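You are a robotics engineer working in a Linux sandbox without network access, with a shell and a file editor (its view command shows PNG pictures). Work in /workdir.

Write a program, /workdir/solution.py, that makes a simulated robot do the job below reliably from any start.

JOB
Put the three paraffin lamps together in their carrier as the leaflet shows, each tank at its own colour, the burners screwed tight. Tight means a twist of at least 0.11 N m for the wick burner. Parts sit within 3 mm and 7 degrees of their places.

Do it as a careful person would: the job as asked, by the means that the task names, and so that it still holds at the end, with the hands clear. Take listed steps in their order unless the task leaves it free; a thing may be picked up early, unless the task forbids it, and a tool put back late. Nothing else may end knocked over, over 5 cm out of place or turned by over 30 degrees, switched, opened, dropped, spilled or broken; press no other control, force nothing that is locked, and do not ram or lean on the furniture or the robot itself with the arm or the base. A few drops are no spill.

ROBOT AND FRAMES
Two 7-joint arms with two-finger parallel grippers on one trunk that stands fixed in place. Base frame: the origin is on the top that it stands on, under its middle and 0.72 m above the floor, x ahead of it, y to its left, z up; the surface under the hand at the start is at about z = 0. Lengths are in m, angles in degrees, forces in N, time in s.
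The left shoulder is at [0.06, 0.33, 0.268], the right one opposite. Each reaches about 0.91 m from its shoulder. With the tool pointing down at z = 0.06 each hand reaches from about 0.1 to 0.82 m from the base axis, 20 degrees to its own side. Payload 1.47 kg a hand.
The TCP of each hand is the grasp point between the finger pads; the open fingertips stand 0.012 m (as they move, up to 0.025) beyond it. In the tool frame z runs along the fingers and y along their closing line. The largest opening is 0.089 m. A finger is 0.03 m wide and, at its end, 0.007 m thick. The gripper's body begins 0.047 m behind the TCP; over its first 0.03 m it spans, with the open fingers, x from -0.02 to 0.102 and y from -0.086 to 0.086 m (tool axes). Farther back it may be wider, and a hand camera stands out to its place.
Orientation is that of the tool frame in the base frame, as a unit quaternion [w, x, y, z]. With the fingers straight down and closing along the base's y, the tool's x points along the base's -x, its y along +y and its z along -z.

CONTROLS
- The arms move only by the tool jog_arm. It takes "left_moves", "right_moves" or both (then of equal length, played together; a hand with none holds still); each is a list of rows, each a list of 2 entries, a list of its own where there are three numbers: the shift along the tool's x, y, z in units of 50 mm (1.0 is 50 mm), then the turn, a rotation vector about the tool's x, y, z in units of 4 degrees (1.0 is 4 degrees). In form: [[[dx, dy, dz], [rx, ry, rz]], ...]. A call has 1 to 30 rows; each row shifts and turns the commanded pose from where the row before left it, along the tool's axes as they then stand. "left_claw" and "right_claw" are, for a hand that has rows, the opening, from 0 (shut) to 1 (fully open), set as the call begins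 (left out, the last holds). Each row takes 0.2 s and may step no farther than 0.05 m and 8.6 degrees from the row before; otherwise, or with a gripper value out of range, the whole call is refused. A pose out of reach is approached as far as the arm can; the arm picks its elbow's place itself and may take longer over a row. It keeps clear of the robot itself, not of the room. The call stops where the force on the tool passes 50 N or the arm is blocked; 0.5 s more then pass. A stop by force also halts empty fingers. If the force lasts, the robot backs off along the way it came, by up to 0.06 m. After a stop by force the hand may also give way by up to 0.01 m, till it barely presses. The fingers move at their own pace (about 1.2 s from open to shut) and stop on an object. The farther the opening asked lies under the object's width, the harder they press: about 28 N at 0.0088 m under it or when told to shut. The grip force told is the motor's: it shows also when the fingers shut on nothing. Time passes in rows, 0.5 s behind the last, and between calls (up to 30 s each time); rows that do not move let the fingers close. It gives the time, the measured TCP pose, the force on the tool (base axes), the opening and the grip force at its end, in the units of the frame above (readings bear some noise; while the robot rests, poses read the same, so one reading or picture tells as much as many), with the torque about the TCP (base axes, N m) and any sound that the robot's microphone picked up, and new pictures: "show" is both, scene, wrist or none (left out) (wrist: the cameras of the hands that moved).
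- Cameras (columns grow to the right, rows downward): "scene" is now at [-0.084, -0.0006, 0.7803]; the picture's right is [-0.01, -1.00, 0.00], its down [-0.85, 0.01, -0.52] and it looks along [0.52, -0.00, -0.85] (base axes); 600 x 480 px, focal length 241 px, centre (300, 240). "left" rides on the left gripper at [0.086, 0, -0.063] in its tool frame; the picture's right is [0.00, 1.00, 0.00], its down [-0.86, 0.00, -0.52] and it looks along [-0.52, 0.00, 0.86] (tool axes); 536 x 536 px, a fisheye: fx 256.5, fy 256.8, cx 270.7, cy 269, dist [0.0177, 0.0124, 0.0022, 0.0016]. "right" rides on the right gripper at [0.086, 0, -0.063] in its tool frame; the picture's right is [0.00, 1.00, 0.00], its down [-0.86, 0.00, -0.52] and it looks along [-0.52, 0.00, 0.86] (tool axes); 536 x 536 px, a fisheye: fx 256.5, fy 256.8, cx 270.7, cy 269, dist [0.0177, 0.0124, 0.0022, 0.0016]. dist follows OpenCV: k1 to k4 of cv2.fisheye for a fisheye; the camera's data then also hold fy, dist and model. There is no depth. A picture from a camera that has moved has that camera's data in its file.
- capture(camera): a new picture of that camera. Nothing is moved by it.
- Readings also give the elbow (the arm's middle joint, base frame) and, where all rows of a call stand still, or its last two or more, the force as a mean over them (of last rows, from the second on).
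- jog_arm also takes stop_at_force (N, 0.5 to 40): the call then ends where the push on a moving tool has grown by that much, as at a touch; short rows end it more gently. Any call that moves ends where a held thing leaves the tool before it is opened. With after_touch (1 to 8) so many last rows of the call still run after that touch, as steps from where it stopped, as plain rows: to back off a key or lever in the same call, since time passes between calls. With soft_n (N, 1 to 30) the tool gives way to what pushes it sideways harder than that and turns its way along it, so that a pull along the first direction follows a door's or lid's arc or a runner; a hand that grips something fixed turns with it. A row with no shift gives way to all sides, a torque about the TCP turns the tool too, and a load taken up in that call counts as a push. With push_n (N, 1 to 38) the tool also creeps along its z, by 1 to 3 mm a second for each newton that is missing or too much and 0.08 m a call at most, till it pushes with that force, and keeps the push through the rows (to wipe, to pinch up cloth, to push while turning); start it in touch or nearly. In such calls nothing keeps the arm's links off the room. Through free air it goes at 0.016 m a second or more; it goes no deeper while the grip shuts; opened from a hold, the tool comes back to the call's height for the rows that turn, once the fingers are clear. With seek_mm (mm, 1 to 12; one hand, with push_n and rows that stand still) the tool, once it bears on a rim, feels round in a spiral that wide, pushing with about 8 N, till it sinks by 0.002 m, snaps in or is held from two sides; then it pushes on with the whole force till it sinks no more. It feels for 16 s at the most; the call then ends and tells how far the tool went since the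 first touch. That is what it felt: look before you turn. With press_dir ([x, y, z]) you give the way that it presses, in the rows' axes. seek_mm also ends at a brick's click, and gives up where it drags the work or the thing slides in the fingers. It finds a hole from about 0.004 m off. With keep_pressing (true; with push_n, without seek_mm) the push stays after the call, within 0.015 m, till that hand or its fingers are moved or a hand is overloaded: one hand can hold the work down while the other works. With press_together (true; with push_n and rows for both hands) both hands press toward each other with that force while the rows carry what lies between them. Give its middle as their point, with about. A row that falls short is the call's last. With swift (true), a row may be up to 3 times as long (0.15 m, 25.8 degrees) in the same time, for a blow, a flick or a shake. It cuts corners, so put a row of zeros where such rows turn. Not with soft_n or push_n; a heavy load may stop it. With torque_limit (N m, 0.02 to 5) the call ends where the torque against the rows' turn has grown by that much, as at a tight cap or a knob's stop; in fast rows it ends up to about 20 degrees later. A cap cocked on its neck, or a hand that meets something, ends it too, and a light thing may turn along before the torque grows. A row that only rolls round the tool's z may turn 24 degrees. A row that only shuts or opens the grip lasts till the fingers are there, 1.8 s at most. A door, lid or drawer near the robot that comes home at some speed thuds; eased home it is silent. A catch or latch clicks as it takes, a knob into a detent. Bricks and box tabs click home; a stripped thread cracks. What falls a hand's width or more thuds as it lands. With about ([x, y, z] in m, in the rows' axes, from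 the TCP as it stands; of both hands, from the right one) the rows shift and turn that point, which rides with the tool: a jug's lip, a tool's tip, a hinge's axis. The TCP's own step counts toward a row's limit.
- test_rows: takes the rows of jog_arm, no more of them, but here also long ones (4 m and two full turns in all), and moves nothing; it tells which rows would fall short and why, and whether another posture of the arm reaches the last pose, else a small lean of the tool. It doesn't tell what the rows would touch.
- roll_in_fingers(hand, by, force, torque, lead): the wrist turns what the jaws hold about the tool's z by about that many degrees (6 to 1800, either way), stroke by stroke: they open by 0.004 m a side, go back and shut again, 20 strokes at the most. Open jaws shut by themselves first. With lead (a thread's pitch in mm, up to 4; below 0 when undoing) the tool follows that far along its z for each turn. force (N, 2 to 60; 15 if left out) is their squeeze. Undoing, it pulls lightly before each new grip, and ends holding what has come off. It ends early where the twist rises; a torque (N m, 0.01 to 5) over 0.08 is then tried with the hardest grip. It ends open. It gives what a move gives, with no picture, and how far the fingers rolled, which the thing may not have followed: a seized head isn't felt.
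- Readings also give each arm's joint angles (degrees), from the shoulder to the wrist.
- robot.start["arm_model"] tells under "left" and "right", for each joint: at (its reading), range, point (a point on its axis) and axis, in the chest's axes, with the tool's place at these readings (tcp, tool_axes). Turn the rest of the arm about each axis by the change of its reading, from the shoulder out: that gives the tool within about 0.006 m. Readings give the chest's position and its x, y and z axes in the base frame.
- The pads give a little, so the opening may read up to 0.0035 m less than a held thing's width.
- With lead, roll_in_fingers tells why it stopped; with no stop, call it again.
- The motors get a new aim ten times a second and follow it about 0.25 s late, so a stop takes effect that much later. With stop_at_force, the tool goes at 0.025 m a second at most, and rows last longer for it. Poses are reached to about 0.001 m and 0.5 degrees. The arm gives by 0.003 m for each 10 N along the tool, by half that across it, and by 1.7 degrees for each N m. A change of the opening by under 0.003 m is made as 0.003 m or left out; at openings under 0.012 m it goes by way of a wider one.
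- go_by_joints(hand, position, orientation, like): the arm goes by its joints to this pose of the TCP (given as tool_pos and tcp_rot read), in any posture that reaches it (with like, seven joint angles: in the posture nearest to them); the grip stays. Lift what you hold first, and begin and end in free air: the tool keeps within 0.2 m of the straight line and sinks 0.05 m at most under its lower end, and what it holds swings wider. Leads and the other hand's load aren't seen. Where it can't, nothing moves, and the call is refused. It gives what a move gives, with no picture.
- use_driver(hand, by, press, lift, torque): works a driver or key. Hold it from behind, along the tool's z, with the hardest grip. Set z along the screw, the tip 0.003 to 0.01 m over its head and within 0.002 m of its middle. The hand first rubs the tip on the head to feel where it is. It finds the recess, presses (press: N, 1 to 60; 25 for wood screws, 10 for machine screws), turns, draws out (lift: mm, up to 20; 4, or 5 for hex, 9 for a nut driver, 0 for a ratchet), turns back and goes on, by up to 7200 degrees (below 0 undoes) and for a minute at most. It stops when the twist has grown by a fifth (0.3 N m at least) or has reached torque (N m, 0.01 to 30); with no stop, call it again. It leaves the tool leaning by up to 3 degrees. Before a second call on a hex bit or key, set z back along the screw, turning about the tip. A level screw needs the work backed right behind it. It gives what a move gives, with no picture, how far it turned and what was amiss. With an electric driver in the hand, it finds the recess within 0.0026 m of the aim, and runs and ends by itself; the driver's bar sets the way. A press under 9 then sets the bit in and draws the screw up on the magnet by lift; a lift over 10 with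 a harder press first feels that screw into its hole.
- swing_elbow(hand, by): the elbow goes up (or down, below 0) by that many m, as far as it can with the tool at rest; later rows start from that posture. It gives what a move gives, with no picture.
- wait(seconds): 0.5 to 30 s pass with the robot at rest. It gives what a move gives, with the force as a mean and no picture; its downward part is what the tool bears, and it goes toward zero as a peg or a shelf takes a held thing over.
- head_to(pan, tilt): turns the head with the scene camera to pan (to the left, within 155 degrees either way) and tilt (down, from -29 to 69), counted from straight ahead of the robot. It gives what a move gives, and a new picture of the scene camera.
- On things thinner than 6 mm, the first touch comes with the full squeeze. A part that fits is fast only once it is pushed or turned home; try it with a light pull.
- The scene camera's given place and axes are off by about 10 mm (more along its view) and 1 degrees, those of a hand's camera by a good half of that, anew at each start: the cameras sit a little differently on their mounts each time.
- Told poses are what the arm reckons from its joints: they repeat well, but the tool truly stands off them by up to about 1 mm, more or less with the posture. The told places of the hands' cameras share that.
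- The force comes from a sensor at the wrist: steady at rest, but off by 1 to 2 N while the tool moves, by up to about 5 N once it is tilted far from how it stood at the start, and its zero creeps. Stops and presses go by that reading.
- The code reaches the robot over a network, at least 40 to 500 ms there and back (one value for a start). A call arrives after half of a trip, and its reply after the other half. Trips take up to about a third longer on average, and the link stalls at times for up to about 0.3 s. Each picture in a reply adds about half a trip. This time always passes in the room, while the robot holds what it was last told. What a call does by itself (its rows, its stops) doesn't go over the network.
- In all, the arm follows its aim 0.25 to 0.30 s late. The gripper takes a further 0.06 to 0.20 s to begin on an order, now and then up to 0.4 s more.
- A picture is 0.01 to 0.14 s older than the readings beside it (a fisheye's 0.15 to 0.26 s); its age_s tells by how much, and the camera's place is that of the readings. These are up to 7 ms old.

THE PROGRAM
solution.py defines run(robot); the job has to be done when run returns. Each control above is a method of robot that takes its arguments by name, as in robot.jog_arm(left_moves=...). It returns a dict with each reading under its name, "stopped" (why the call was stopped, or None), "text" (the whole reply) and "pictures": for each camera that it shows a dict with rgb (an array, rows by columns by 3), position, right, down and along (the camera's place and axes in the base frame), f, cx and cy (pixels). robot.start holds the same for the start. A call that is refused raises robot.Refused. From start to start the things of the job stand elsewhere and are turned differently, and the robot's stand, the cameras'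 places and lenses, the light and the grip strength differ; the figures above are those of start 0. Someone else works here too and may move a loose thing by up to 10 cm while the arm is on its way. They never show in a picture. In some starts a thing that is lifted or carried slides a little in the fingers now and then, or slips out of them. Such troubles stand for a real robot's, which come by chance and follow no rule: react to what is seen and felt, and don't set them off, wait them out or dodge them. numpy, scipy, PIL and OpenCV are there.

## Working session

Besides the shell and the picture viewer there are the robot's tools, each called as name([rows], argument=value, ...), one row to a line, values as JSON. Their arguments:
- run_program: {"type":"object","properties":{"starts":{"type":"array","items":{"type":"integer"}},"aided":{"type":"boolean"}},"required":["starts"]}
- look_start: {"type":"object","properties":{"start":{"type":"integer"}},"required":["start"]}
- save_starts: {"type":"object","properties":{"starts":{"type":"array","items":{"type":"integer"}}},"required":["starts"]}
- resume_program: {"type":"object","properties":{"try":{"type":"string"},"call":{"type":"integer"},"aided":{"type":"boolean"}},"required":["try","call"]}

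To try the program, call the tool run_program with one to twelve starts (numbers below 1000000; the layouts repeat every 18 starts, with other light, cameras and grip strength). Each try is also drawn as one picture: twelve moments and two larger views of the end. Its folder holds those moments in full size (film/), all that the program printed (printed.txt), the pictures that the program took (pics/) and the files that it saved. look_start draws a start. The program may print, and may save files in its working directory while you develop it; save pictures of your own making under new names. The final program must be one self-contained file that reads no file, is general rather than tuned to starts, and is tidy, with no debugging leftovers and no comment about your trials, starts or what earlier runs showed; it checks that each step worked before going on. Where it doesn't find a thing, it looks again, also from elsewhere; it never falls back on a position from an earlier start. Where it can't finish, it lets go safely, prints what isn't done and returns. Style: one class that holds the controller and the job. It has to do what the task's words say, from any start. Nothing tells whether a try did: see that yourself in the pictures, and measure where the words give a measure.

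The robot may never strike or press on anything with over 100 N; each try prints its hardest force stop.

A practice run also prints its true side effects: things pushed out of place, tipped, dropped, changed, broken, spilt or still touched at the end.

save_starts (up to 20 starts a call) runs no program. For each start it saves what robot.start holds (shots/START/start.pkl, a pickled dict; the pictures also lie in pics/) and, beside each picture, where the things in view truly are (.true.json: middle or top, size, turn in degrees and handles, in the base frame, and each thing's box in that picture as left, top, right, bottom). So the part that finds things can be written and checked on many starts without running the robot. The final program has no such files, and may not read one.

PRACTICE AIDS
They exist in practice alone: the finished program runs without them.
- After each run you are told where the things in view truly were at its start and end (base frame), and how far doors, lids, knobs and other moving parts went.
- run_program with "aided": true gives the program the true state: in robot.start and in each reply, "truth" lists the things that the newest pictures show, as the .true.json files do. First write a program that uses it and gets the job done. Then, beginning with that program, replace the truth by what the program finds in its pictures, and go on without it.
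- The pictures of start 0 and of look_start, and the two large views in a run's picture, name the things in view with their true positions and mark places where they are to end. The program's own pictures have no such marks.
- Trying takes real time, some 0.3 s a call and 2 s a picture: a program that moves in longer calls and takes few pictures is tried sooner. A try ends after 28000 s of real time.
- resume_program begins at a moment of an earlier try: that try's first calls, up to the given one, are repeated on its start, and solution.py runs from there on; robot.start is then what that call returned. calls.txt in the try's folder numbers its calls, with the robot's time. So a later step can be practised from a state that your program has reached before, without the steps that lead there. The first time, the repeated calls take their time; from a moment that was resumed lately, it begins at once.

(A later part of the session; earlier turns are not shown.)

```bash
cd /workdir; cat src/c_motion.py src/e_job.py
```

```text
class LampJob:
    """The controller and the job."""

    def __init__(self, robot):
        self.robot = robot
        self.reading = robot.start
        self.random = np.random.default_rng(0)
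        self.arms = {hand: self.build_arm(hand) for hand in HANDS}
        self.things = [Record(kind="stand", pose=np.eye(4))]
        self.room, self.carrier = Record(kind="room", pose=None), Record(kind="carrier", pose=None)
        self.rail = None
        self.places = [Record(step=step, paint=paint, kind=f"{paint} tank" if step == "tank" else step,
                              part=None, done=False, retakes=0, turned=0.0) for step in STEPS for paint in PAINTS]
        self.unexplored = True
        self.misses = []
        self.held = {hand: None for hand in HANDS}
        self.correction = {hand: np.eye(4) for hand in HANDS}

    # Readings and commands

    def command(self, name, **arguments):
        self.reading = getattr(self.robot, name)(**arguments)
        return self.reading

    def tool(self, hand):
        w, x, y, z = self.reading[hand + "_tcp_rot"]
        return nudge(np.r_[self.reading[hand + "_tool_pos"], Rotation.from_quat([x, y, z, w]).as_rotvec()])

    def joints(self, hand):
        return np.radians(self.reading[hand + "_joint angles"])

    def opening(self, hand):
        return float(np.clip(self.reading[hand + "_gripper_width"], 0, FULL_OPENING))

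    def set_opening(self, hand, opening, **options):
        """Stand still while the fingers go to an opening, or stay as they are for None."""
        if opening is not None:
            options[hand + "_claw"] = float(np.clip(opening / FULL_OPENING, 0, 1))
        return self.command("jog_arm", **{hand + "_moves": [[[0, 0, 0], [0, 0, 0]]]}, **options)

    def glide(self, hand, *goals, step=0.025, **options):
        """Move the tool along straight lines through some poses. Tells whether it got there without being stopped."""
        poses = [self.tool(hand)]
        for start, goal in zip(poses + list(goals), goals):
            way = invert(start) @ goal
            swing = np.degrees(Rotation.from_matrix(way[:3, :3]).magnitude())
            most = 31 - len(poses) if goal is goals[-1] else 10
            count = min(int(max(np.linalg.norm(way[:3, 3]) / step, swing / 6)) + 1, most)
            poses += [blend(start, goal, (i + 1) / count) for i in range(count)]
        steps = [invert(a) @ b for a, b in zip(poses, poses[1:])]
        rows = [[(s[:3, 3] / 0.05).tolist(), (Rotation.from_matrix(s[:3, :3]).as_rotvec(degrees=True) / 4).tolist()]
                for s in steps]
        return not self.command("jog_arm", **{hand + "_moves": rows}, **options)["stopped"]

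    def rise(self, hand, by):
        return self.glide(hand, shift(z=by) @ self.tool(hand))

    # Kinematics

    def build_arm(self, hand):
        """Joint twists, balls that fill the links, and a table of postures to start searches from."""
        model, chest = self.robot.start["arm_model"][hand], np.array(self.robot.start["chest position"])
        points, axes = np.array(model["point"]) + chest, unit(np.array(model["axis"], float))
        twists = np.zeros((7, 4, 4))
        twists[:, :3, :3] = np.cross(np.eye(3), axes[:, None])
        twists[:, :3, 3] = -np.cross(axes, points)
        tool = shift(*(np.array(model["tcp"]) + chest))
        tool[:3, :3] = Rotation.from_matrix(np.array(model["tool_axes"]).T).as_matrix()
        shoulder, elbow, wrist, flange = points[[1, 3, 4, 6]]
        upper, fore = unit(points[2] - shoulder), axes[4] * np.sign((wrist - elbow) @ axes[4])
        a, b, c = axes[[1, 3, 5]] * np.array([[1], [-1], [-1]]) * (1 if hand == "right" else -1)
        bend = wrist - 0.3425 * fore
        spine = [(shoulder * [1, 1, 0], 0, 0), (shoulder, 0, 0.05), (shoulder + 0.065 * a, 1, 0.052),
                 (shoulder + 0.06 * a + 0.118 * upper, 2, 0.052), (shoulder + 0.11 * upper - 0.005 * a, 2, 0.052),
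                 (shoulder + 0.21 * upper, 2, 0.046),
                 (0.4 * elbow + 0.6 * (shoulder + 0.255 * upper) - 0.014 * b, 3, 0.046),
                 (elbow - 0.017 * b, 3, 0.046), (elbow + 0.068 * b, 3, 0.045), (bend + 0.098 * fore + 0.062 * b, 4, 0.043),
                 (bend + 0.09 * fore, 4, 0.045), (bend + 0.185 * fore, 4, 0.042),
                 (wrist + 0.05 * c - 0.085 * fore, 5, 0.033), (wrist + 0.048 * c, 5, 0.039), (wrist - 0.022 * c, 5, 0.042),
                 (flange - 0.1 * tool[:3, 2] - 0.006 * c, 6, 0.047), (flange, 6, 0.042)]
        balls = np.array([(*point, 1, radius + 0.005, link) for (p, _, _), (q, link, radius) in zip(spine, spine[1:])
                          for point in np.linspace(q, p, int(np.linalg.norm(q - p) / 0.045) + 1, endpoint=False)])
        arm = Record(at=np.radians(model["at"]), limits=np.radians(model["range"]).T, points=points, axes=axes,
                     twists=twists, tool=tool, balls=balls[:, :4], radii=balls[:, 4], link=balls[:, 5].astype(int))
        seeds = self.random.normal([0, -0.2, 0, 2.1, 0, 1.3, 0], [1.2, 0.7, 0.7, 0.6, 0.9, 0.7, 0], (40000, 7))
        arm.seeds = seeds[np.all((seeds > arm.limits[0]) & (seeds < arm.limits[1]), 1)]
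        arm.seed_tools = self.links(arm, arm.seeds)[:, 7] @ tool
        arm.seed_tree = cKDTree(np.c_[arm.seed_tools[:, :3, 3], 0.25 * arm.seed_tools[:, :3, 2]])
        return arm

    @staticmethod
    def links(arm, postures):
        """How each link has moved from the model's posture, for a batch of postures."""
        frames = np.tile(np.eye(4), (len(postures), 8, 1, 1))
        for j, twist in enumerate(arm.twists):
            a = (postures[:, j] - arm.at[j])[:, None, None]
            frames[:, j + 1] = frames[:, j] @ (np.eye(4) + np.sin(a) * twist + (1 - np.cos(a)) * (twist @ twist))
        return frames

    def solve(self, arm, goals, postures, rounds=14):
        """Damped inverse kinematics for a batch. Gives the postures and which of them reach their goals."""
        for _ in range(rounds):
            frames = self.links(arm, postures)
            tools = frames[:, 7] @ arm.tool
            axes = np.einsum("njab,jb->nja", frames[:, :7, :3, :3], arm.axes)
            points = np.einsum("njab,jb->nja", frames[:, :7, :3, :3], arm.points) + frames[:, :7, :3, 3]
            twist = np.cross(tools[:, :3, :3], goals[:, :3, :3], axis=1).sum(2) / 2
            error = np.c_[goals[:, :3, 3] - tools[:, :3, 3], 0.3 * twist]
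            jacobian = np.concatenate([np.cross(axes, tools[:, None, :3, 3] - points), 0.3 * axes], 2)
            normal = jacobian.transpose(0, 2, 1) @ jacobian + 2e-4 * np.eye(6)
            step = (jacobian @ np.linalg.solve(normal, error[..., None]))[..., 0]
            step *= 0.4 / np.maximum(np.abs(step).max(1, keepdims=True), 0.4)
            postures = np.clip(postures + step, arm.limits[0] + 0.03, arm.limits[1] - 0.03)
        return postures, np.abs(tools - goals).max((1, 2)) < 5e-4

    def seeds(self, hand, goals, count):
        arm = self.arms[hand]
        index = arm.seed_tree.query(np.c_[goals[:, :3, 3], 0.25 * goals[:, :3, 2]], count - 1)[1]
        present = np.broadcast_to(self.joints(hand), (len(goals), 1, 7))
        postures = np.concatenate([arm.seeds[index], present], 1)
        tools = (self.links(arm, postures.reshape(-1, 7))[:, 7] @ arm.tool).reshape(len(goals), count, 4, 4)
        along = np.einsum("ksab,ka->ksb", tools[..., :3, :2], goals[:, :3, 0])
        roll = np.arctan2(along[..., 1], along[..., 0]) * np.sign(arm.axes[6] @ arm.tool[:3, 2])
        postures[..., 6] = (postures[..., 6] + roll + np.pi) % (2 * np.pi) - np.pi
        return postures.reshape(-1, 7)

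    # Keeping clear

    def solids(self, without=()):
        """Everything on and around the table that isn't in a hand."""
        loose = [t for t in self.things if not any(t is u for u in (*without, *self.held.values()))]
        unknown = [box((-1, 1), (-1, 1), (0, 0.095))] if self.unexplored else []
        return [solid for thing in loose for solid in placed(thing.pose, SHAPES[thing.kind])] + unknown

    def surroundings(self, hand, without=(), parked=True):
        """What a hand has to keep clear of: the things, and the other arm as it stands or will stand when parked."""
        other = OTHER[hand]
        balls = self.robot_balls(other, np.r_[PARKED, self.joints(other)[6]] if parked else self.joints(other))
        return Record(solids=self.solids(without), balls=balls[balls[:, 3] > 0.01] + [0, 0, 0, 0.015])

    def hand_balls(self, hand, opening=None):
        """Balls that fill the gripper and what it holds, in the tool frame."""
        balls = gripper_balls(self.opening(hand) if opening is None else opening)
        part = self.held[hand]
        if part is None:
            return balls
        load = [(*apply(part.grip @ s.pose, point), s.half.min()) for s in SHAPES[part.kind]
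                for point in np.array(np.meshgrid(*[np.unique([h, 0, -h]) for h in s.half - s.half.min()])).reshape(3, -1).T]
        return np.vstack([balls, load])

    def robot_balls(self, hand, posture):
        """Balls that fill an arm and its gripper, in the base frame."""
        arm, balls = self.arms[hand], gripper_balls(self.opening(hand))
        frames = self.links(arm, posture[None])[0]
        tool = self.tool(hand) if np.array_equal(posture, self.joints(hand)) else frames[7] @ arm.tool
        return np.vstack([np.c_[np.einsum("mab,mb->ma", frames[arm.link, :3], arm.balls), arm.radii],
                          np.c_[apply(tool, balls[:, :3]), balls[:, 3]]])

    @staticmethod
    def room_at(centres, around, limit):
        """Free space around points, not told beyond the limit."""
        room, flat = distance(centres, around.solids, limit), centres.reshape(-1, 3).T.copy()
        outside = np.linalg.norm(around.balls[:, :3] - np.clip(around.balls[:, :3], flat.min(1), flat.max(1)), axis=1)
        for ball in around.balls[outside < around.balls[:, 3] + limit]:
            room = np.minimum(room, np.linalg.norm(flat - ball[:3, None], axis=0).reshape(room.shape) - ball[3])
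        return room

    def hand_gaps(self, tools, balls, around):
        """Free space around each ball of the hand, for a batch of tool poses."""
        return self.room_at(balls[:, :3] @ tools[:, :3, :3].transpose(0, 2, 1) + tools[:, None, :3, 3], around, 0.07) - balls[:, 3]

    def arm_gaps(self, arm, frames, around):
        """Free space around the moving links, toward the room, the other arm and the arm's own trunk."""
        centres = np.einsum("nmab,mb->nma", frames[:, arm.link, :3], arm.balls)
        moving, inner, outer = arm.link > 0, arm.link <= 2, arm.link >= 5
        elbow_play = 0.015 * np.isin(arm.link, (3, 4))
        gaps = self.room_at(centres[:, moving], around, 0.14) - (arm.radii + elbow_play)[moving]
        bulk = gripper_balls(FULL_OPENING)
        bulk = bulk[bulk[:, 3] > 0.01]
        tools = frames[:, 7] @ arm.tool
        ends = np.concatenate([centres[:, outer], bulk[:, :3] @ tools[:, :3, :3].transpose(0, 2, 1) + tools[:, None, :3, 3]], 1)
        own = (np.linalg.norm(ends[:, :, None] - centres[:, None, inner], axis=3) - arm.radii[inner]).min(2)
        return np.c_[gaps, own - np.r_[arm.radii[outer], bulk[:, 3] + 0.02]]

    def rate(self, hand, paths, balls, around, margin=0.001, tries=14):
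        """Best postures for each candidate path of tool poses, and its cost (infinite where it can't be done)."""
        arm, paths = self.arms[hand], np.array(paths)
        count, length = paths.shape[:2]
        if count > 100:
            halves = [self.rate(hand, half, balls, around, margin, tries) for half in np.array_split(paths, 2)]
            return [np.concatenate(results) for results in zip(*halves)]
        best, costs, free = np.zeros((count, length, 7)), np.full(count, np.inf), np.arange(count)
        for tested in (balls[balls[:, 3] > 0.01], balls):
            gaps = self.hand_gaps(paths[free].reshape(-1, 4, 4), tested, around).reshape(len(free), -1)
            free, gaps = free[gaps.min(1) > margin], gaps[gaps.min(1) > margin]
            if len(free) == 0:
                return best, costs
        closeness = np.exp(-gaps / np.tile(0.002 + 0.3 * balls[:, 3], length))
        costs[free] = 3 * closeness.max(1) + 0.2 * closeness.sum(1) / length
        postures, chain, strain = self.seeds(hand, paths[free, 0], tries), [], 0
        for i in range(length):
            postures, reached = self.solve(arm, np.repeat(paths[free, i], tries, 0), postures, 8 if i else 16)
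            room = self.arm_gaps(arm, self.links(arm, postures), around).min(1)
            slack = np.minimum(postures - arm.limits[0], arm.limits[1] - postures)
            here = (6 * np.exp(-np.maximum(room, 0) / 0.015) + 4 * np.exp(-slack / 0.08).sum(1)
                    + 0.3 * postures[:, 2] ** 2 + 0.1 * postures[:, 4] ** 2 + 2 * np.exp(-(postures[:, 5] / 0.3) ** 2))
            strain = np.maximum(strain, np.where(reached & (room > 0.004) & (slack.min(1) > 0.05), here, np.inf))
            chain.append(postures)
        strain = strain + 0.12 * np.abs(chain[0] - self.joints(hand)) @ [2, 2, 2, 2, 2, 2, 1]
        pick = np.arange(len(free)) * tries + strain.reshape(-1, tries).argmin(1)
        best[free], costs[free] = np.stack(chain, 1)[pick], costs[free] + strain[pick]
        return best, costs

    def route(self, hand, goal, samples):
        """Postures that lead to the goal posture by straight moves of the joints, or None."""
        arm, around, balls = self.arms[hand], self.surroundings(hand, parked=False), self.hand_balls(hand)
        start = self.joints(hand)

        def gaps(postures):
            frames = self.links(arm, postures)
            tools = frames[:, 7] @ arm.tool
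            return np.c_[self.hand_gaps(tools, balls, around), self.arm_gaps(arm, frames, around)], tools

        end_gaps, ends = gaps(np.array([start, goal]))
        steepest = angle(ends[:, :3, 2], -UP).max() + (15 if self.held[hand] else 60)

        def is_free(a, b):
            postures = np.linspace(a, b, int(np.abs(b - a).max() / 0.03) + 2)
            room, tools = gaps(postures)
            away = np.abs(postures[:, None] - [start, goal]).max(2)[..., None]
            needed = np.minimum(0.018, (end_gaps - 0.002 + 0.02 * away).min(1))
            return np.all(room > needed) and angle(tools[:, :3, 2], -UP).max() < steepest

        if is_free(start, goal):
            return [goal]
        shares = np.r_[0, 1, 0, 1, self.random.uniform(0, 1, samples)]
        spread = np.r_[0, 0, 0, 0, self.random.uniform(0, 0.12, samples)]
        lifts = np.r_[0.06, 0.06, 0.15, 0.15, self.random.uniform(0.03, 0.3, samples)]
        seeds = start + shares[:, None] * (goal - start) + 5 * spread[:, None] * self.random.normal(size=(len(shares), 7))
        goals = self.links(arm, seeds)[:, 7] @ arm.tool
        for pose, share, wide, lift in zip(goals, shares, spread, lifts):
            line = blend(ends[0], ends[1], share)
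            axis = np.cross(pose[:3, 2], line[:3, 2])
            pose[:] = nudge(np.r_[0, 0, 0, unit(axis) * np.radians(angle(pose[:3, 2], line[:3, 2]))]) @ pose
            pose[:3, 3] = line[:3, 3] + lift * UP + wide * self.random.normal(size=3) * [1, 1, 0]
        postures, reached = self.solve(arm, goals, seeds)
        nodes = np.vstack([start, goal, postures[reached & (gaps(postures)[0].min(1) > 0.01)]])
        lengths = np.linalg.norm((nodes[:, None] - nodes) * [1, 1, 1, 1, 0.7, 0.7, 0.3], axis=2) + 0.3
        cleared = {(0, 1): False}
        for _ in range(4 * samples):
            for (i, j), free in cleared.items():
                if not free:
                    lengths[i, j] = lengths[j, i] = 0
            before, way = dijkstra(lengths, indices=1, return_predecessors=True)[1], [0]
            while before[way[-1]] >= 0:
                way.append(before[way[-1]])
            if len(way) == 1:
                break
            for edge in (tuple(sorted(pair)) for pair in zip(way, way[1:])):
                if edge not in cleared:
                    cleared[edge] = is_free(*nodes[list(edge)])
                if not cleared[edge]:
                    break
            else:
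                return list(nodes[way[1:]])
        return None

    def travel(self, hand, goal):
        """Go to a posture through free air, in hops short enough to stay on the checked way."""
        arm = self.arms[hand]
        for samples in (30, 100, 200):
            way = self.route(hand, goal, samples)
            if way is None:
                continue
            try:
                for a, b in zip([self.joints(hand)] + way, way):
                    hops = int(np.max(np.abs(b - a) / [1, 0.8, 1, 0.8, 1.2, 1, 2.6])) + 1
                    for posture in np.linspace(a, b, hops + 1)[1:]:
                        pose = self.links(arm, posture[None])[0, 7] @ arm.tool
                        x, y, z, w = Rotation.from_matrix(pose[:3, :3]).as_quat().tolist()
                        if self.command("go_by_joints", hand=hand, position=pose[:3, 3].tolist(), orientation=[w, x, y, z],
                                        like=np.degrees(posture).tolist())["stopped"]:
                            return False
                return True
            except self.robot.Refused:
                continue
        return False

    def go_to_best(self, hand, poses, penalties=0.0, margin=0.012):
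        """Go to the most convenient of several tool poses. Gives its index, or None."""
        self.park(OTHER[hand])
        postures, costs = self.rate(hand, [[pose] for pose in poses], self.hand_balls(hand), self.surroundings(hand), margin)
        costs = costs + penalties
        for i in np.argsort(costs)[:4]:
            if np.isfinite(costs[i]) and self.travel(hand, postures[i, 0]):
                return i
        return None

    def park(self, hand):
        """Raise an arm out of the other's way, with its shoulder turned to the back."""
        return self.is_parked(hand) or self.travel(hand, np.r_[PARKED, self.joints(hand)[6]])

    def is_parked(self, hand):
        return np.abs(PARKED - self.joints(hand)[:6])[[1, 3, 5]].max() < 0.05


    # Looking around

    def look(self, hand, opening=None):
        """A view from where the hand is, once it has come to rest."""
        reply = self.set_opening(hand, 0 if self.held[hand] else opening, show="wrist")
        view = self.make_view(hand, reply["pictures"][hand])
        if self.held[hand]:
            self.held[hand].pose = view.tool @ self.held[hand].grip
        return view

    def look_from(self, hand, poses, penalties=0.0, margin=0.012):
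        """A list with the view from the most convenient of some tool poses, empty if none can be reached."""
        return [] if self.go_to_best(hand, poses, penalties, margin) is None else [self.look(hand)]

    def look_at(self, hand, point, away, eyes):
        """The same for a view of a point, from another side than the given eyes."""
        ways = [(yaw, pitch) for yaw in range(0, 360, 30) for pitch in (0, -20, 20)]
        poses = [shift(*point) @ turn("z", yaw) @ DOWNWARD @ turn("y", pitch) @ shift(-0.01, 0, -away) for yaw, pitch in ways]
        penalties = [abs(pitch) / 10 + sum(30 * np.exp(-(angle((pose @ CAMERA_MOUNT)[:3, 3] - point, eye - point) / 22) ** 2)
                                           for eye in eyes) for pose, (_, pitch) in zip(poses, ways)]
        return self.look_from(hand, poses, np.array(penalties))

    def overlook(self, hand, offset=0.0):
        """Views of the hand's side of the table from high up."""
        side, views = 1 if hand == "left" else -1, []
        for x, y, yaw in ((0.02, 0.3, 90), (0.25, 0.38, 0), (0.1, 0.33, -90), (-0.02, 0.42, 180)):
            station = self.room.pose @ shift(x + offset, side * (y - offset), 0.29)
            views += self.look_from(hand, [station @ turn("z", side * yaw + more) @ DOWNWARD @ turn("y", pitch)
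                                           for more in (0, -30, 30) for pitch in (0, 12)], margin=0.02)
        return views

    def locate_carrier(self, hand, views):
        """Find the carrier in these views, or else from high up."""
        for y in (0.0, 0.15, -0.15, 0.3, -0.3, None):
            pose = self.find_carrier(views)
            if pose is not None:
                return level(pose)
            if y is not None:
                views = self.look_from(hand, [shift(0.25, y, 0.33) @ turn("z", yaw) @ DOWNWARD for yaw in (0, 30, -30)])
        raise Stuck("the carrier can't be found")

    def calibrate(self, hand, views):
        """Look at the carrier's strips from all sides, and refine the camera's place with these and the given views."""
        close = []
        for yaws, back in (((0, 20, -20), (0.02, 0, 0.13)), ((90, 70, 110), (0, 0, 0.11)),
                           ((180, 150, -150), (0.04, 0, 0.11)), ((-90, -70, -110), (0, 0, 0.11))):
            close += self.look_from(hand, [self.carrier.pose @ shift(-0.043, 0, 0.028) @ turn("z", yaw) @ DOWNWARD
                                           @ shift(*-np.array(back)) for yaw in yaws])
        self.carrier.pose = self.fit(self.carrier, self.carrier.pose, close + views, [10, 10, 0.01, 0.01, 0.01, 3],
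                                     (30, 20, 12, 8, 5, 3, 2, 1, 1), calibrate=hand)
        for view in views:
            self.shade(view)
        return self.likeness(self.carrier, self.carrier.pose, close) > 0.55

    def survey(self):
        """Find the carrier, calibrate both cameras on it, and find what else is on the table."""
        views = [self.make_view(hand, self.robot.start["pictures"][hand]) for hand in HANDS]
        for hand in HANDS:
            if self.tool(hand)[2, 3] < 0.32:
                self.rise(hand, 0.33 - self.tool(hand)[2, 3])
        self.room.pose = self.carrier.pose = self.locate_carrier("left", views)
        leaflet = Record(kind="leaflet", pose=self.room.pose @ shift(0.133))
        self.things += [self.room, self.carrier, leaflet]
        too_near = -0.47 - (invert(self.room.pose) @ self.tool("right"))[1, 3]
        if too_near > 0:
            self.glide("right", shift(*too_near * self.room.pose[:3, 1]) @ self.tool("right"))
        for hand in ("right", "left"):
            for _ in range(3):
                views += self.overlook(hand)
                views += self.look_from(hand, [self.carrier.pose @ shift(-0.043, 0, 0.028) @ turn("z", yaw) @ DOWNWARD
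                                               @ turn("y", 15) @ shift(-0.03, 0, -0.27) for yaw in (0, 20, -20)])
                if self.calibrate(hand, [view for view in views if view.hand == hand]):
                    break
                self.correction[hand], views = np.eye(4), [view for view in views if view.hand != hand]
                self.carrier.pose = self.locate_carrier(hand, [])
            else:
                raise Stuck(f"the {hand} camera can't be calibrated")
            self.room.pose, leaflet.pose = self.carrier.pose, self.carrier.pose @ shift(0.133)
        leaflet.pose = self.best_fit(leaflet, [leaflet.pose], views, [10, 10, 0.1, 0.1, 2, 3], 15)[1]
        rack, self.rail = self.find_board("rack", views), self.find_board("rail", views)
        self.things += [rack, self.rail, *self.slotted_reflectors()]
        self.take_stock(views)
        self.unexplored = False

    def missing(self):
        """How many parts of each kind have no known whereabouts."""
        counts = {kind: sum(p.kind == kind for p in self.places) - sum(t.kind == kind for t in self.things) for kind in LOOKS}
        return {kind: count for kind, count in counts.items() if count > 0}

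    def take_stock(self, views):
        for kind, count in self.missing().items():
            self.things += self.find_parts(kind, views, 3 + count)[:count]

    def forget(self, part):
        self.things = [thing for thing in self.things if thing is not part]

    def search(self, hand, around=None):
        """Look for the missing parts: around a point first, then over the whole table."""
        views, self.unexplored = [], True
        for _ in range(0 if around is None else 4):
            views += self.look_at(hand, np.r_[around[:2], 0.02], 0.2, [view.pose[:3, 3] for view in views])
            if len(views) > 1:
                self.take_stock(views)
            if not self.missing():
                break
        for looker, offset in itertools.product((hand, OTHER[hand]), (0.05, -0.1)):
            if self.missing():
                views = views[-4:] + self.overlook(looker, offset)
                self.take_stock(views)
        self.unexplored = False

    def loose_parts(self):
        taken = [place.part for place in self.places] + list(self.held.values())
        return [thing for thing in self.things if thing.kind in LOOKS and not any(thing is part for part in taken)]

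    def has_gone(self, thing, view):
        pose = self.fit(thing, thing.pose, [view], [3, 3, 1, 2, 2, 3], (5, 3, 2))
        return self.likeness(thing, pose, [view], missed=0, granted=20) < 0.3

    def inspect(self, part, views):
        """Measure a part in close views and check on its neighbours. What is no longer in its place is looked for."""
        spot = middle(part)
        if part.kind == "reflector" and tilt(part.pose) < 10:
            self.identify_in_slot(part, views)
        else:
            self.identify(part, [part.pose, *resting_poses(part.kind, spot[:2], self.ground(spot))], views)
        there = part.likeness > 0.8 * LOOKS[part.kind].enough and (part.kind == "reflector" or not self.has_gone(part, views[-1]))
        gone = [other for other in self.loose_parts() if other is not part and other.kind != "reflector"
                and np.linalg.norm(middle(other) - spot) < 0.17 and self.has_gone(other, views[-1])]
        for thing in gone + ([] if there else [part]):
            self.forget(thing)
        if gone or not there:
            self.search(views[-1].hand, middle(gone[0]) if there else spot)
        return there and not gone
```

```bash
cd /workdir; cat src/f_plan.py src/g_job.py
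```

```text
    # Seats

    def place(self, step, paint):
        return next(place for place in self.places if (place.step, place.paint) == (step, paint))

    def base(self, place):
        return self.carrier if place.step == "tank" else self.place("tank", place.paint).part

    def seat(self, place):
        return level(self.base(place).pose) @ shift(y=POCKETS[place.paint] * (place.step == "tank")) @ STEPS[place.step].seat

    def relocate(self, thing, pose):
        """Note a thing's new pose, and with it that of all that sits on it."""
        for place in self.places:
            if place.part and self.base(place) is thing:
                self.relocate(place.part, pose @ invert(thing.pose) @ place.part.pose)
        thing.pose = pose

    def measure_base(self, place, view):
        """Refine where the seat's base stands. Tells whether it is about where it was."""
        if self.has_gone(self.carrier, view):
            self.relocate(self.carrier, self.locate_carrier(view.hand, [view]))
            return False
        base = self.base(place)
        self.relocate(base, self.fit(base, base.pose, [view], [2, 2, 0.05, 0.01, 0.01, 1], (5, 3, 2, 1.5, 1, 1)))
        return True

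    # Planning

    def hands_for(self, part):
        """Both hands, the nearer one first unless only the other is at work."""
        leftward = middle(part)[1] - self.room.pose[1, 3] + 0.15 * (int(self.is_parked("right")) - int(self.is_parked("left")))
        return HANDS if leftward > 0 else HANDS[::-1]

    def rate_taking(self, hand, part, tools, width):
        """The postures in which to hover before taking a part at each of these tool poses, and the costs."""
        paths = [[tool @ shift(z=-HOVER), tool @ shift(z=-0.02), tool, shift(z=0.05) @ tool] for tool in tools]
        balls = np.vstack([gripper_balls(width + SPARE), gripper_balls(width)])
        postures, costs = self.rate(hand, paths, balls, self.surroundings(hand, [part]))
        for miss in self.misses:
            costs += 6 * np.exp(-np.sum(((np.array(tools) - miss) * [3, 3, 3, 30]) ** 2, (1, 2)))
        return postures[:, 0], costs

    def rate_setting(self, hand, part, grip, width, goals, entry):
        """The same for setting a held part down at each goal and each of its spins, with the tool poses."""
        tools = [goal @ spin @ grip for goal in goals for spin in spins(part.kind)]
        balls = np.vstack([gripper_balls(width + SPARE), gripper_balls(width)])
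        paths = [[shift(z=entry + 0.02) @ tool, shift(z=0.003 * (tilt(goals[0]) > 45)) @ tool] for tool in tools]
        postures, costs = self.rate(hand, paths, balls, self.surroundings(hand, [part]), 0.0005)
        return postures[:, 0], costs, tools

    def stopovers(self, hand, part, lean):
        """Resting poses with this lean, on the bare table near a part, from which the hand can take it more easily."""
        spots = FLOOR_PLAN[::14, ::14].reshape(-1, 2)
        over = np.c_[spots, np.full(len(spots), 0.065)]
        room, reach = distance(over, self.solids([part, self.room])), np.linalg.norm(spots - self.arms[hand].points[1, :2], axis=1)
        costs = np.linalg.norm(spots - middle(part)[:2], axis=1) + 2 * np.abs(reach - 0.38) - 6 * room
        inside = np.all([self.on_table(over + edge) for edge in 0.08 * np.r_[np.eye(3), -np.eye(3)]], 0)
        goals = [pose for i in [i for i in np.argsort(costs) if room[i] > 0.066 and inside[i]][:6]
                 for pose in resting_poses(part.kind, spots[i], 0) if abs(tilt(pose) - lean) < 1]
        pitch, chosen = max(lean - 40, 0), []
        for way in HOLDS[family(part.kind)]:
            if goals and way.pitches[0] >= 0:
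                options = [grip for signed in {pitch, -pitch} for bite in way.bites[:2]
                           for grip in grips(part.kind, way, signed, bite)[::3]]
                costs = self.rate_taking(hand, part, [goal @ grip for goal in goals for grip in options], way.width)[1]
                costs = costs.reshape(len(goals), -1).min(1)
                chosen += [goals[i] for i in np.argsort(costs)[:4] if np.isfinite(costs[i])]
        return chosen

    def plan_with(self, hand, part, goals, final, steepest=180):
        """The cheapest way for a hand to take a part so that it can be set at one of the goals."""
        step, best, lying = STEPS[family(part.kind)], Record(cost=np.inf), tilt(part.pose) > 30
        choices = [(abs(pitch) / 12 + way.cost + 2.5 * (bite != BITES[0])
                    + 3 * (part.kind == "burner" and bool(pitch or bite[1])), way, pitch, bite)
                   for way in HOLDS[family(part.kind)] for pitch in range(-140, 141, 10) for bite in way.bites
                   if abs(pitch) <= min(way.pitches[not final], steepest) and (lying or bite == BITES[0])]
        for penalty, way, pitch, bite in sorted(choices, key=lambda choice: choice[0]):
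            if best.cost < penalty + 4.5 or not goals:
                break
            options = grips(part.kind, way, pitch, bite)
            postures, costs = self.rate_taking(hand, part, [part.pose @ grip for grip in options], way.width)
            for i in np.argsort(costs)[:1 if step.spins > 2 else 2]:
                if penalty + costs[i] + 1 < best.cost:
                    cost = penalty + costs[i] + self.rate_setting(hand, part, options[i], way.width, goals, step.entry)[1].min()
                    if cost < best.cost:
                        best = Record(cost=cost, hand=hand, grip=options[i], way=way, pitch=pitch, goals=goals, final=final,
                                      posture=postures[i], hover=part.pose @ options[i] @ shift(z=-HOVER))
        return best

    def plan(self, part, place, hands):
        """How to take a part to its seat or, where that can't be done in one go, to a stopover. None if there is no way."""
        leans = [lean for lean in LOOKS[part.kind].tilts[:2] if lean or part.kind != "burner"]
        for lean in [None] * (place is not None) + leans:
            best = Record(cost=np.inf)
            for hand in hands:
                if best.cost > 11:
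                    goals = [self.seat(place)] if lean is None else self.stopovers(hand, part, lean)
                    plan = self.plan_with(hand, part, goals, lean is None)
                    plan.cost += 3 * (hand != hands[0])
                    best = min(best, plan, key=lambda plan: plan.cost)
            if np.isfinite(best.cost):
                return best
        return None

    def plan_push(self, hand, part):
        """The cheapest stroke of a hand's shut fingers that shoves a part toward free table."""
        centre, others, paths, penalties = middle(part), self.solids([part, self.room]), [], []
        height = max(centre[2] - 0.004, corners(part)[:, 2].min() + 0.003)
        for yaw in range(0, 360, 20):
            frame = shift(*centre[:2], height) @ turn("z", yaw)
            track = apply(frame, [(x, 0, 0.01) for x in (0, 0.015, 0.03, 0.045, 0.06)])
            room, behind = distance(track, others), apply(invert(frame), corners(part))[:, 0].min() - 0.012
            if room.min() > min(room[0] - 0.003, 0.03) and self.on_table(apply(frame, [0.13, 0, 0])):
                for back, aside, roll in itertools.product((0, 25), (0, -30, 30), (90, -90)):
                    tool = (frame @ shift(behind, 0, 0.007 * bool(aside)) @ turn("y", -back) @ turn("x", aside)
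                            @ turn("z", roll) @ DOWNWARD @ shift(z=-fingertip(0)))
                    paths.append([tool @ shift(z=-HOVER), tool, shift(*0.06 * frame[:3, 0]) @ tool])
                    penalties.append((back + abs(aside)) / 20 - 100 * room[-1])
        if not paths:
            return Record(cost=np.inf)
        postures, costs = self.rate(hand, paths, gripper_balls(0), self.surroundings(hand, [part]))
        best = np.argmin(costs + penalties)
        return Record(cost=costs[best] + penalties[best], hand=hand, posture=postures[best, 0], path=paths[best])

    # Handling

    def push_aside(self, part):
        """Shove a part that can't be taken as it lies, and find it again."""
        in_holder = tilt(part.pose) < 30 and (part.kind in ("burner", "reflector") or part.pose[2, 3] > 0.012)
        plan = min((self.plan_push(hand, part) for hand in HANDS), key=lambda plan: plan.cost)
        if in_holder or not (np.isfinite(plan.cost) and self.park(OTHER[plan.hand])):
            return
        self.set_opening(plan.hand, 0)
        if self.travel(plan.hand, plan.posture):
            if self.glide(plan.hand, *plan.path[:2], stop_at_force=6):
                self.glide(plan.hand, plan.path[2], stop_at_force=6)
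            self.glide(plan.hand, self.tool(plan.hand) @ shift(z=-HOVER))
            self.forget(part)
            self.search(plan.hand, middle(part) + (plan.path[2] - plan.path[1])[:3, 3])

    def approach(self, part, place):
        """Measure a part from two sides and bring an open hand over it. Gives the plan for it, or None."""
        hands, views = self.hands_for(part), []
        plan, target = self.plan(part, place, hands), np.r_[middle(part)[:2], corners(part)[:, 2].max()]
        if plan is None:
            for _ in range(2):
                views += self.look_at(hands[0], target, 0.12, [view.pose[:3, 3] for view in views])
            if views and not self.inspect(part, views):
                return None
            plan = self.plan(part, place, hands)
        if plan is None or part.tries > 4 and tilt(part.pose) > 30:
            return self.push_aside(part)
        hand = plan.hand
        if not self.park(OTHER[hand]):
            return None
        views = self.look_at(hand, target, 0.07, [(plan.hover @ CAMERA_MOUNT)[:3, 3]])
        for _ in range(3):
            if not self.travel(hand, plan.posture):
                self.misses.append(part.pose @ plan.grip)
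                return None
            views.append(self.look(hand, plan.way.width + SPARE))
            plan = self.inspect(part, views[-2:]) and self.plan(part, place, (hand,))
            if not plan:
                return None
            if (np.abs(plan.posture - self.joints(hand)).max() < 0.5 and abs(self.opening(hand) - plan.way.width - SPARE) < 0.004
                    and np.linalg.norm((plan.hover - self.tool(hand))[:3, 3]) < 0.015):
                return plan
        return None

    def grasp(self, part, plan):
        """Go down on a part and shut the fingers. If they don't find it, they open and come back."""
        hand, width, goal = plan.hand, plan.way.width, part.pose @ plan.grip
        self.glide(hand, goal @ shift(z=0.01 - HOVER), shift(z=-plan.way.press) @ goal, stop_at_force=8)
        if np.linalg.norm((self.tool(hand) - goal)[:3, 3]) < 0.003 + plan.way.press:
            self.set_opening(hand, 0)
            if abs(self.opening(hand) - width) < min(0.004, 0.5 * width):
                miss = invert(self.tool(hand)) @ goal
                pitch = Rotation.from_matrix(miss[:3, :3]).as_rotvec()[1]
                part.grip = nudge([miss[0, 3], 0, miss[2, 3], 0, pitch, 0]) @ invert(plan.grip)
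                part.width, self.held[hand] = self.opening(hand), part
                return True
            self.set_opening(hand, width + SPARE)
        self.glide(hand, plan.hover)
        self.misses.append(goal)
        return False

    def is_holding(self, hand):
        """Whether the part is still between the fingers. A stop may have halted them, so then they are told again to shut."""
        if self.reading["stopped"]:
            self.set_opening(hand, 0)
        return self.opening(hand) > 0.5 * self.held[hand].width

    def has_lost(self, hand):
        """Whether the part has left the fingers. If so, it is looked for."""
        if self.is_holding(hand):
            return False
        self.forget(self.held[hand])
        self.held[hand] = None
        self.set_opening(hand, 0.06)
        self.search(hand, self.tool(hand)[:3, 3])
        return True

    def release(self, hand):
        """Open the fingers and go straight up."""
        part, self.held[hand] = self.held[hand], None
        part.pose = self.tool(hand) @ part.grip
        if self.opening(hand) < part.width + 0.006:
            self.set_opening(hand, part.width + SPARE)
        self.rise(hand, HOVER)

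    def carry(self, hand, goals, entry):
        """Take the held part to hover over one of the goals. Gives the goal that it hovers over, or None."""
        part = self.held[hand]
        foot = (self.tool(hand) @ part.grip)[2, 3]
        self.rise(hand, max(0.05, goals[0][2, 3] + entry + 0.025 - foot))
        postures, costs, tools = self.rate_setting(hand, part, invert(part.grip), part.width, goals, entry)
        for i in np.argsort(costs)[:4]:
            if self.is_holding(hand) and np.isfinite(costs[i]) and self.travel(hand, postures[i]):
                return tools[i] @ part.grip
        return None

    def measure_held(self, view):
        """Refine how the part sits in the fingers, where it may have slid."""
        part = self.held[view.hand]
        pose = self.fit(part, part.pose, [view], [3, 0.3, 3, 0.05, 0.4, 0.3], (7, 5, 3, 2, 1.5, 1), view.tool @ shift(z=0.015))
        if part.width > 0.005 and self.likeness(part, pose, [view]) > 0.15:
            part.pose, part.grip = pose, invert(view.tool) @ pose

    def lower(self, hand, goal, entry, push):
        """Let the held part slowly down until it touches. Gives how far it then stands above the goal, or None."""
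        part = self.held[hand]
        tool = goal @ invert(part.grip)
        self.glide(hand, shift(z=entry + 0.007) @ tool)
        if self.glide(hand, shift(z=entry + 0.005) @ tool, shift(z=-0.008) @ tool, step=0.0013, stop_at_force=push):
            return None
        return (self.tool(hand) @ part.grip)[2, 3] - goal[2, 3]

    def insert(self, hand, place, spin):
        """Set the held part into its seat, looking again and shifting a little whenever it lands on the rim."""
        step, part = STEPS[place.step], self.held[hand]
        stride = (0.0012, 0.0035, 0) if part.kind == "reflector" else (0.001, 0.001, 0)
        for x, y in ((0, 0), (0, 0), (0, 1), (0, -1), (1, 0), (-1, 0), (0, 2), (0, -2), (2, 0), (-2, 0)):
            view = self.look(hand)
            if not (self.is_holding(hand) and self.measure_base(place, view)):
                return False
            self.measure_held(view)
            gap = self.lower(hand, self.seat(place) @ shift(*np.multiply(stride, (x, y, 0))) @ spin, step.entry, step.push)
            if gap is not None and gap < step.slack:
                return self.is_holding(hand)
            self.rise(hand, self.seat(place)[2, 3] + step.entry + 0.015 - (self.tool(hand) @ part.grip)[2, 3])
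        return False

    def screw(self, hand, place):
        """Turn the held burner until it is tight. If it binds too early it isn't on its thread, and is turned back."""
        for _ in range(4):
            reply = self.command("roll_in_fingers", hand=hand, by=1500, force=20, torque=TIGHTENING, lead=2.0)
            place.turned += reply["fingers rolled"]
            if "rose to the torque" in reply["text"]:
                if place.turned > THREAD_DEGREES:
                    return True
                self.command("roll_in_fingers", hand=hand, by=-place.turned - 90, force=20, lead=-2.0)
                place.turned = 0.0
        return False

    def is_seated(self, place, part, view):
        """Whether a part that has been let go sits in its seat. It is measured anew if it doesn't seem to."""
        seat = self.seat(place)
        spin = max(spins(part.kind), key=lambda spin: (seat @ spin)[:3, 0] @ part.pose[:3, 0])
        part.pose = self.fit(part, seat @ spin, [view], [1.5, 1.5, 0.3, 0.5, 0.5, 1], (4, 3, 2, 1.5, 1))
        if is_at(part, seat) and not self.has_gone(part, view):
            return True
        views = [view] + self.look_at(view.hand, middle(part), 0.1, [view.pose[:3, 3]])
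        return self.inspect(part, views) and self.measure_base(place, views[-1]) and is_at(part, self.seat(place))

    def finish(self, hand, place):
        """Let go of a part that has gone into its seat. A burner is screwed down first if the hand is square over it."""
        part, seat = self.held[hand], self.seat(place)
        if part.kind == "burner":
            over = invert(seat) @ self.tool(hand)
            square = np.linalg.norm(over[:2, 3]) < 0.002 and over[2, 3] < 0.066 and angle(over[:3, 2], -UP) < 2
            place.done = square and self.screw(hand, place)
        self.release(hand)
        if part.kind in ("burner", "reflector"):
            place.part, part.pose = part, seat
            place.done = place.done or part.kind == "reflector"
        elif self.is_seated(place, part, self.look(hand)):
            place.part, place.done = part, True

    def put_down(self, hand, goals):
        """Set the held part down at one of the goals, or else right below the hand."""
        part = self.held[hand]
        goal = self.carry(hand, goals, 0.03) if goals else None
        if self.has_lost(hand):
            return
        self.measure_held(self.look(hand))
        if goal is None:
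            goal = shift(z=self.ground(middle(part)) - corners(part)[:, 2].min()) @ part.pose
        self.lower(hand, goal, 0.03 if part.kind in ("burner", "reflector") else 0.005, 4)
        self.release(hand)

    # The job

    def install(self, part, place):
        """One try at bringing a part into its place, or at least nearer to that. Without a place it is set aside."""
        plan = self.approach(part, place)
        if plan is None or not self.grasp(part, plan):
            return
        hand, origin = plan.hand, part.pose
        if not plan.final:
            return self.put_down(hand, plan.goals)
        for _ in range(2):
            goal = self.carry(hand, [self.seat(place)], STEPS[place.step].entry)
            if goal is not None and self.insert(hand, place, invert(self.seat(place)) @ goal):
                return self.finish(hand, place)
            if self.has_lost(hand):
                return
        self.put_down(hand, [origin])

    def retake(self, place):
        """Take a seated part again from above: a burner to screw it down, a reflector by its top to set it upright.

        If the fingers keep missing it, it counts as loose again.
        """
        part, is_burner = place.part, place.step == "burner"
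        place.retakes += 1
        part.pose = self.seat(place) @ shift(z=0.003 if is_burner else 0.018)
        for hand in self.hands_for(part):
            plan = self.plan_with(hand, part, [part.pose], True, 0 if is_burner else 20)
            if np.isfinite(plan.cost) and self.park(OTHER[hand]) and self.travel(hand, plan.posture):
                view = self.look(hand, plan.way.width + SPARE * (1 if is_burner else 2.3))
                if self.measure_base(place, view) and self.grasp(part, plan):
                    if not is_burner:
                        self.lower(hand, part.pose, -0.003, STEPS[place.step].push)
                    self.finish(hand, place)
                elif place.retakes > 1:
                    place.part, part.pose = None, self.seat(place)
                return

    def review_reflectors(self):
        """Look down on each reflector. One that has tipped is to be set upright, for which its chimney has to come off."""
        for place in self.places:
            if place.step == "reflector" and place.retakes < 3:
                eye = self.seat(place) @ shift(z=0.25)
                poses = [eye @ turn("z", yaw) @ DOWNWARD @ turn("y", pitch) @ shift(*-CAMERA_MOUNT[:3, 3])
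                         for yaw in range(0, 360, 30) for pitch in (0, 20)]
                for view in self.look_from(self.hands_for(place.part)[0], poses):
                    if self.measure_base(place, view) and self.is_tipped(self.seat(place), view):
                        place.done = False
                        self.take_off(self.place("chimney", place.paint))

    def take_off(self, place):
        """Set a seated part aside."""
        part, place.part, place.done = place.part, None, False
        for _ in range(3):
            if any(part is other for other in self.loose_parts()) and is_at(part, self.seat(place), 0.01):
                self.install(part, None)

    def do_step(self, step):
        """Fill the three places of a step."""
        for _ in range(18):
            places = [place for place in self.places if place.step == step and not place.done]
            pairs = [(part, place) for part in self.loose_parts() for place in places if place.kind == part.kind]
            seated = [place for place in places if place.part]
            if not places:
                return
            if seated and seated[0].retakes < 4:
                self.retake(seated[0])
            elif seated:
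                seated[0].done = step == "reflector"
            elif pairs:
                part, place = min(pairs, key=lambda pair: self.urgency(*pair))
                part.tries += 1
                self.install(part, place)
            else:
                self.search("left" if step in ("tank", "burner") else "right")
                if all(family(part.kind) != step for part in self.loose_parts()):
                    raise Stuck(f"a {step} can't be found")
        if any(place.step == step and not place.done for place in self.places):
            raise Stuck(f"a {step} can't be put in")

    def urgency(self, part, place):
        """A rank for taking this part to this place next, the lowest first: tall parts, and places far from the parts."""
        if is_at(part, self.seat(place), 0.01, 20):
            return part.tries - 3
        leftward = middle(part)[1] - self.room.pose[1, 3]
        return part.tries + np.sign(leftward) * POCKETS[place.paint] - corners(part)[:, 2].max() + 0.1 * abs(leftward)

    def undone(self):
        return [place for place in self.places if not place.done]

    def run(self):
        try:
            self.survey()
            while self.undone():
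                step = self.undone()[0].step
                self.do_step(step)
                if step in ("reflector", "chimney"):
                    self.review_reflectors()
        except (Stuck, self.robot.Refused) as problem:
            print("Giving up:", problem)
        for hand in HANDS:
            with contextlib.suppress(self.robot.Refused):
                if self.held[hand]:
                    self.put_down(hand, [])
                self.park(hand)
        left = [f"{place.step} of the {place.paint} lamp" for place in self.undone()]
        print("Not done: " + ", ".join(left) if left else "The three lamps are put together.")
```

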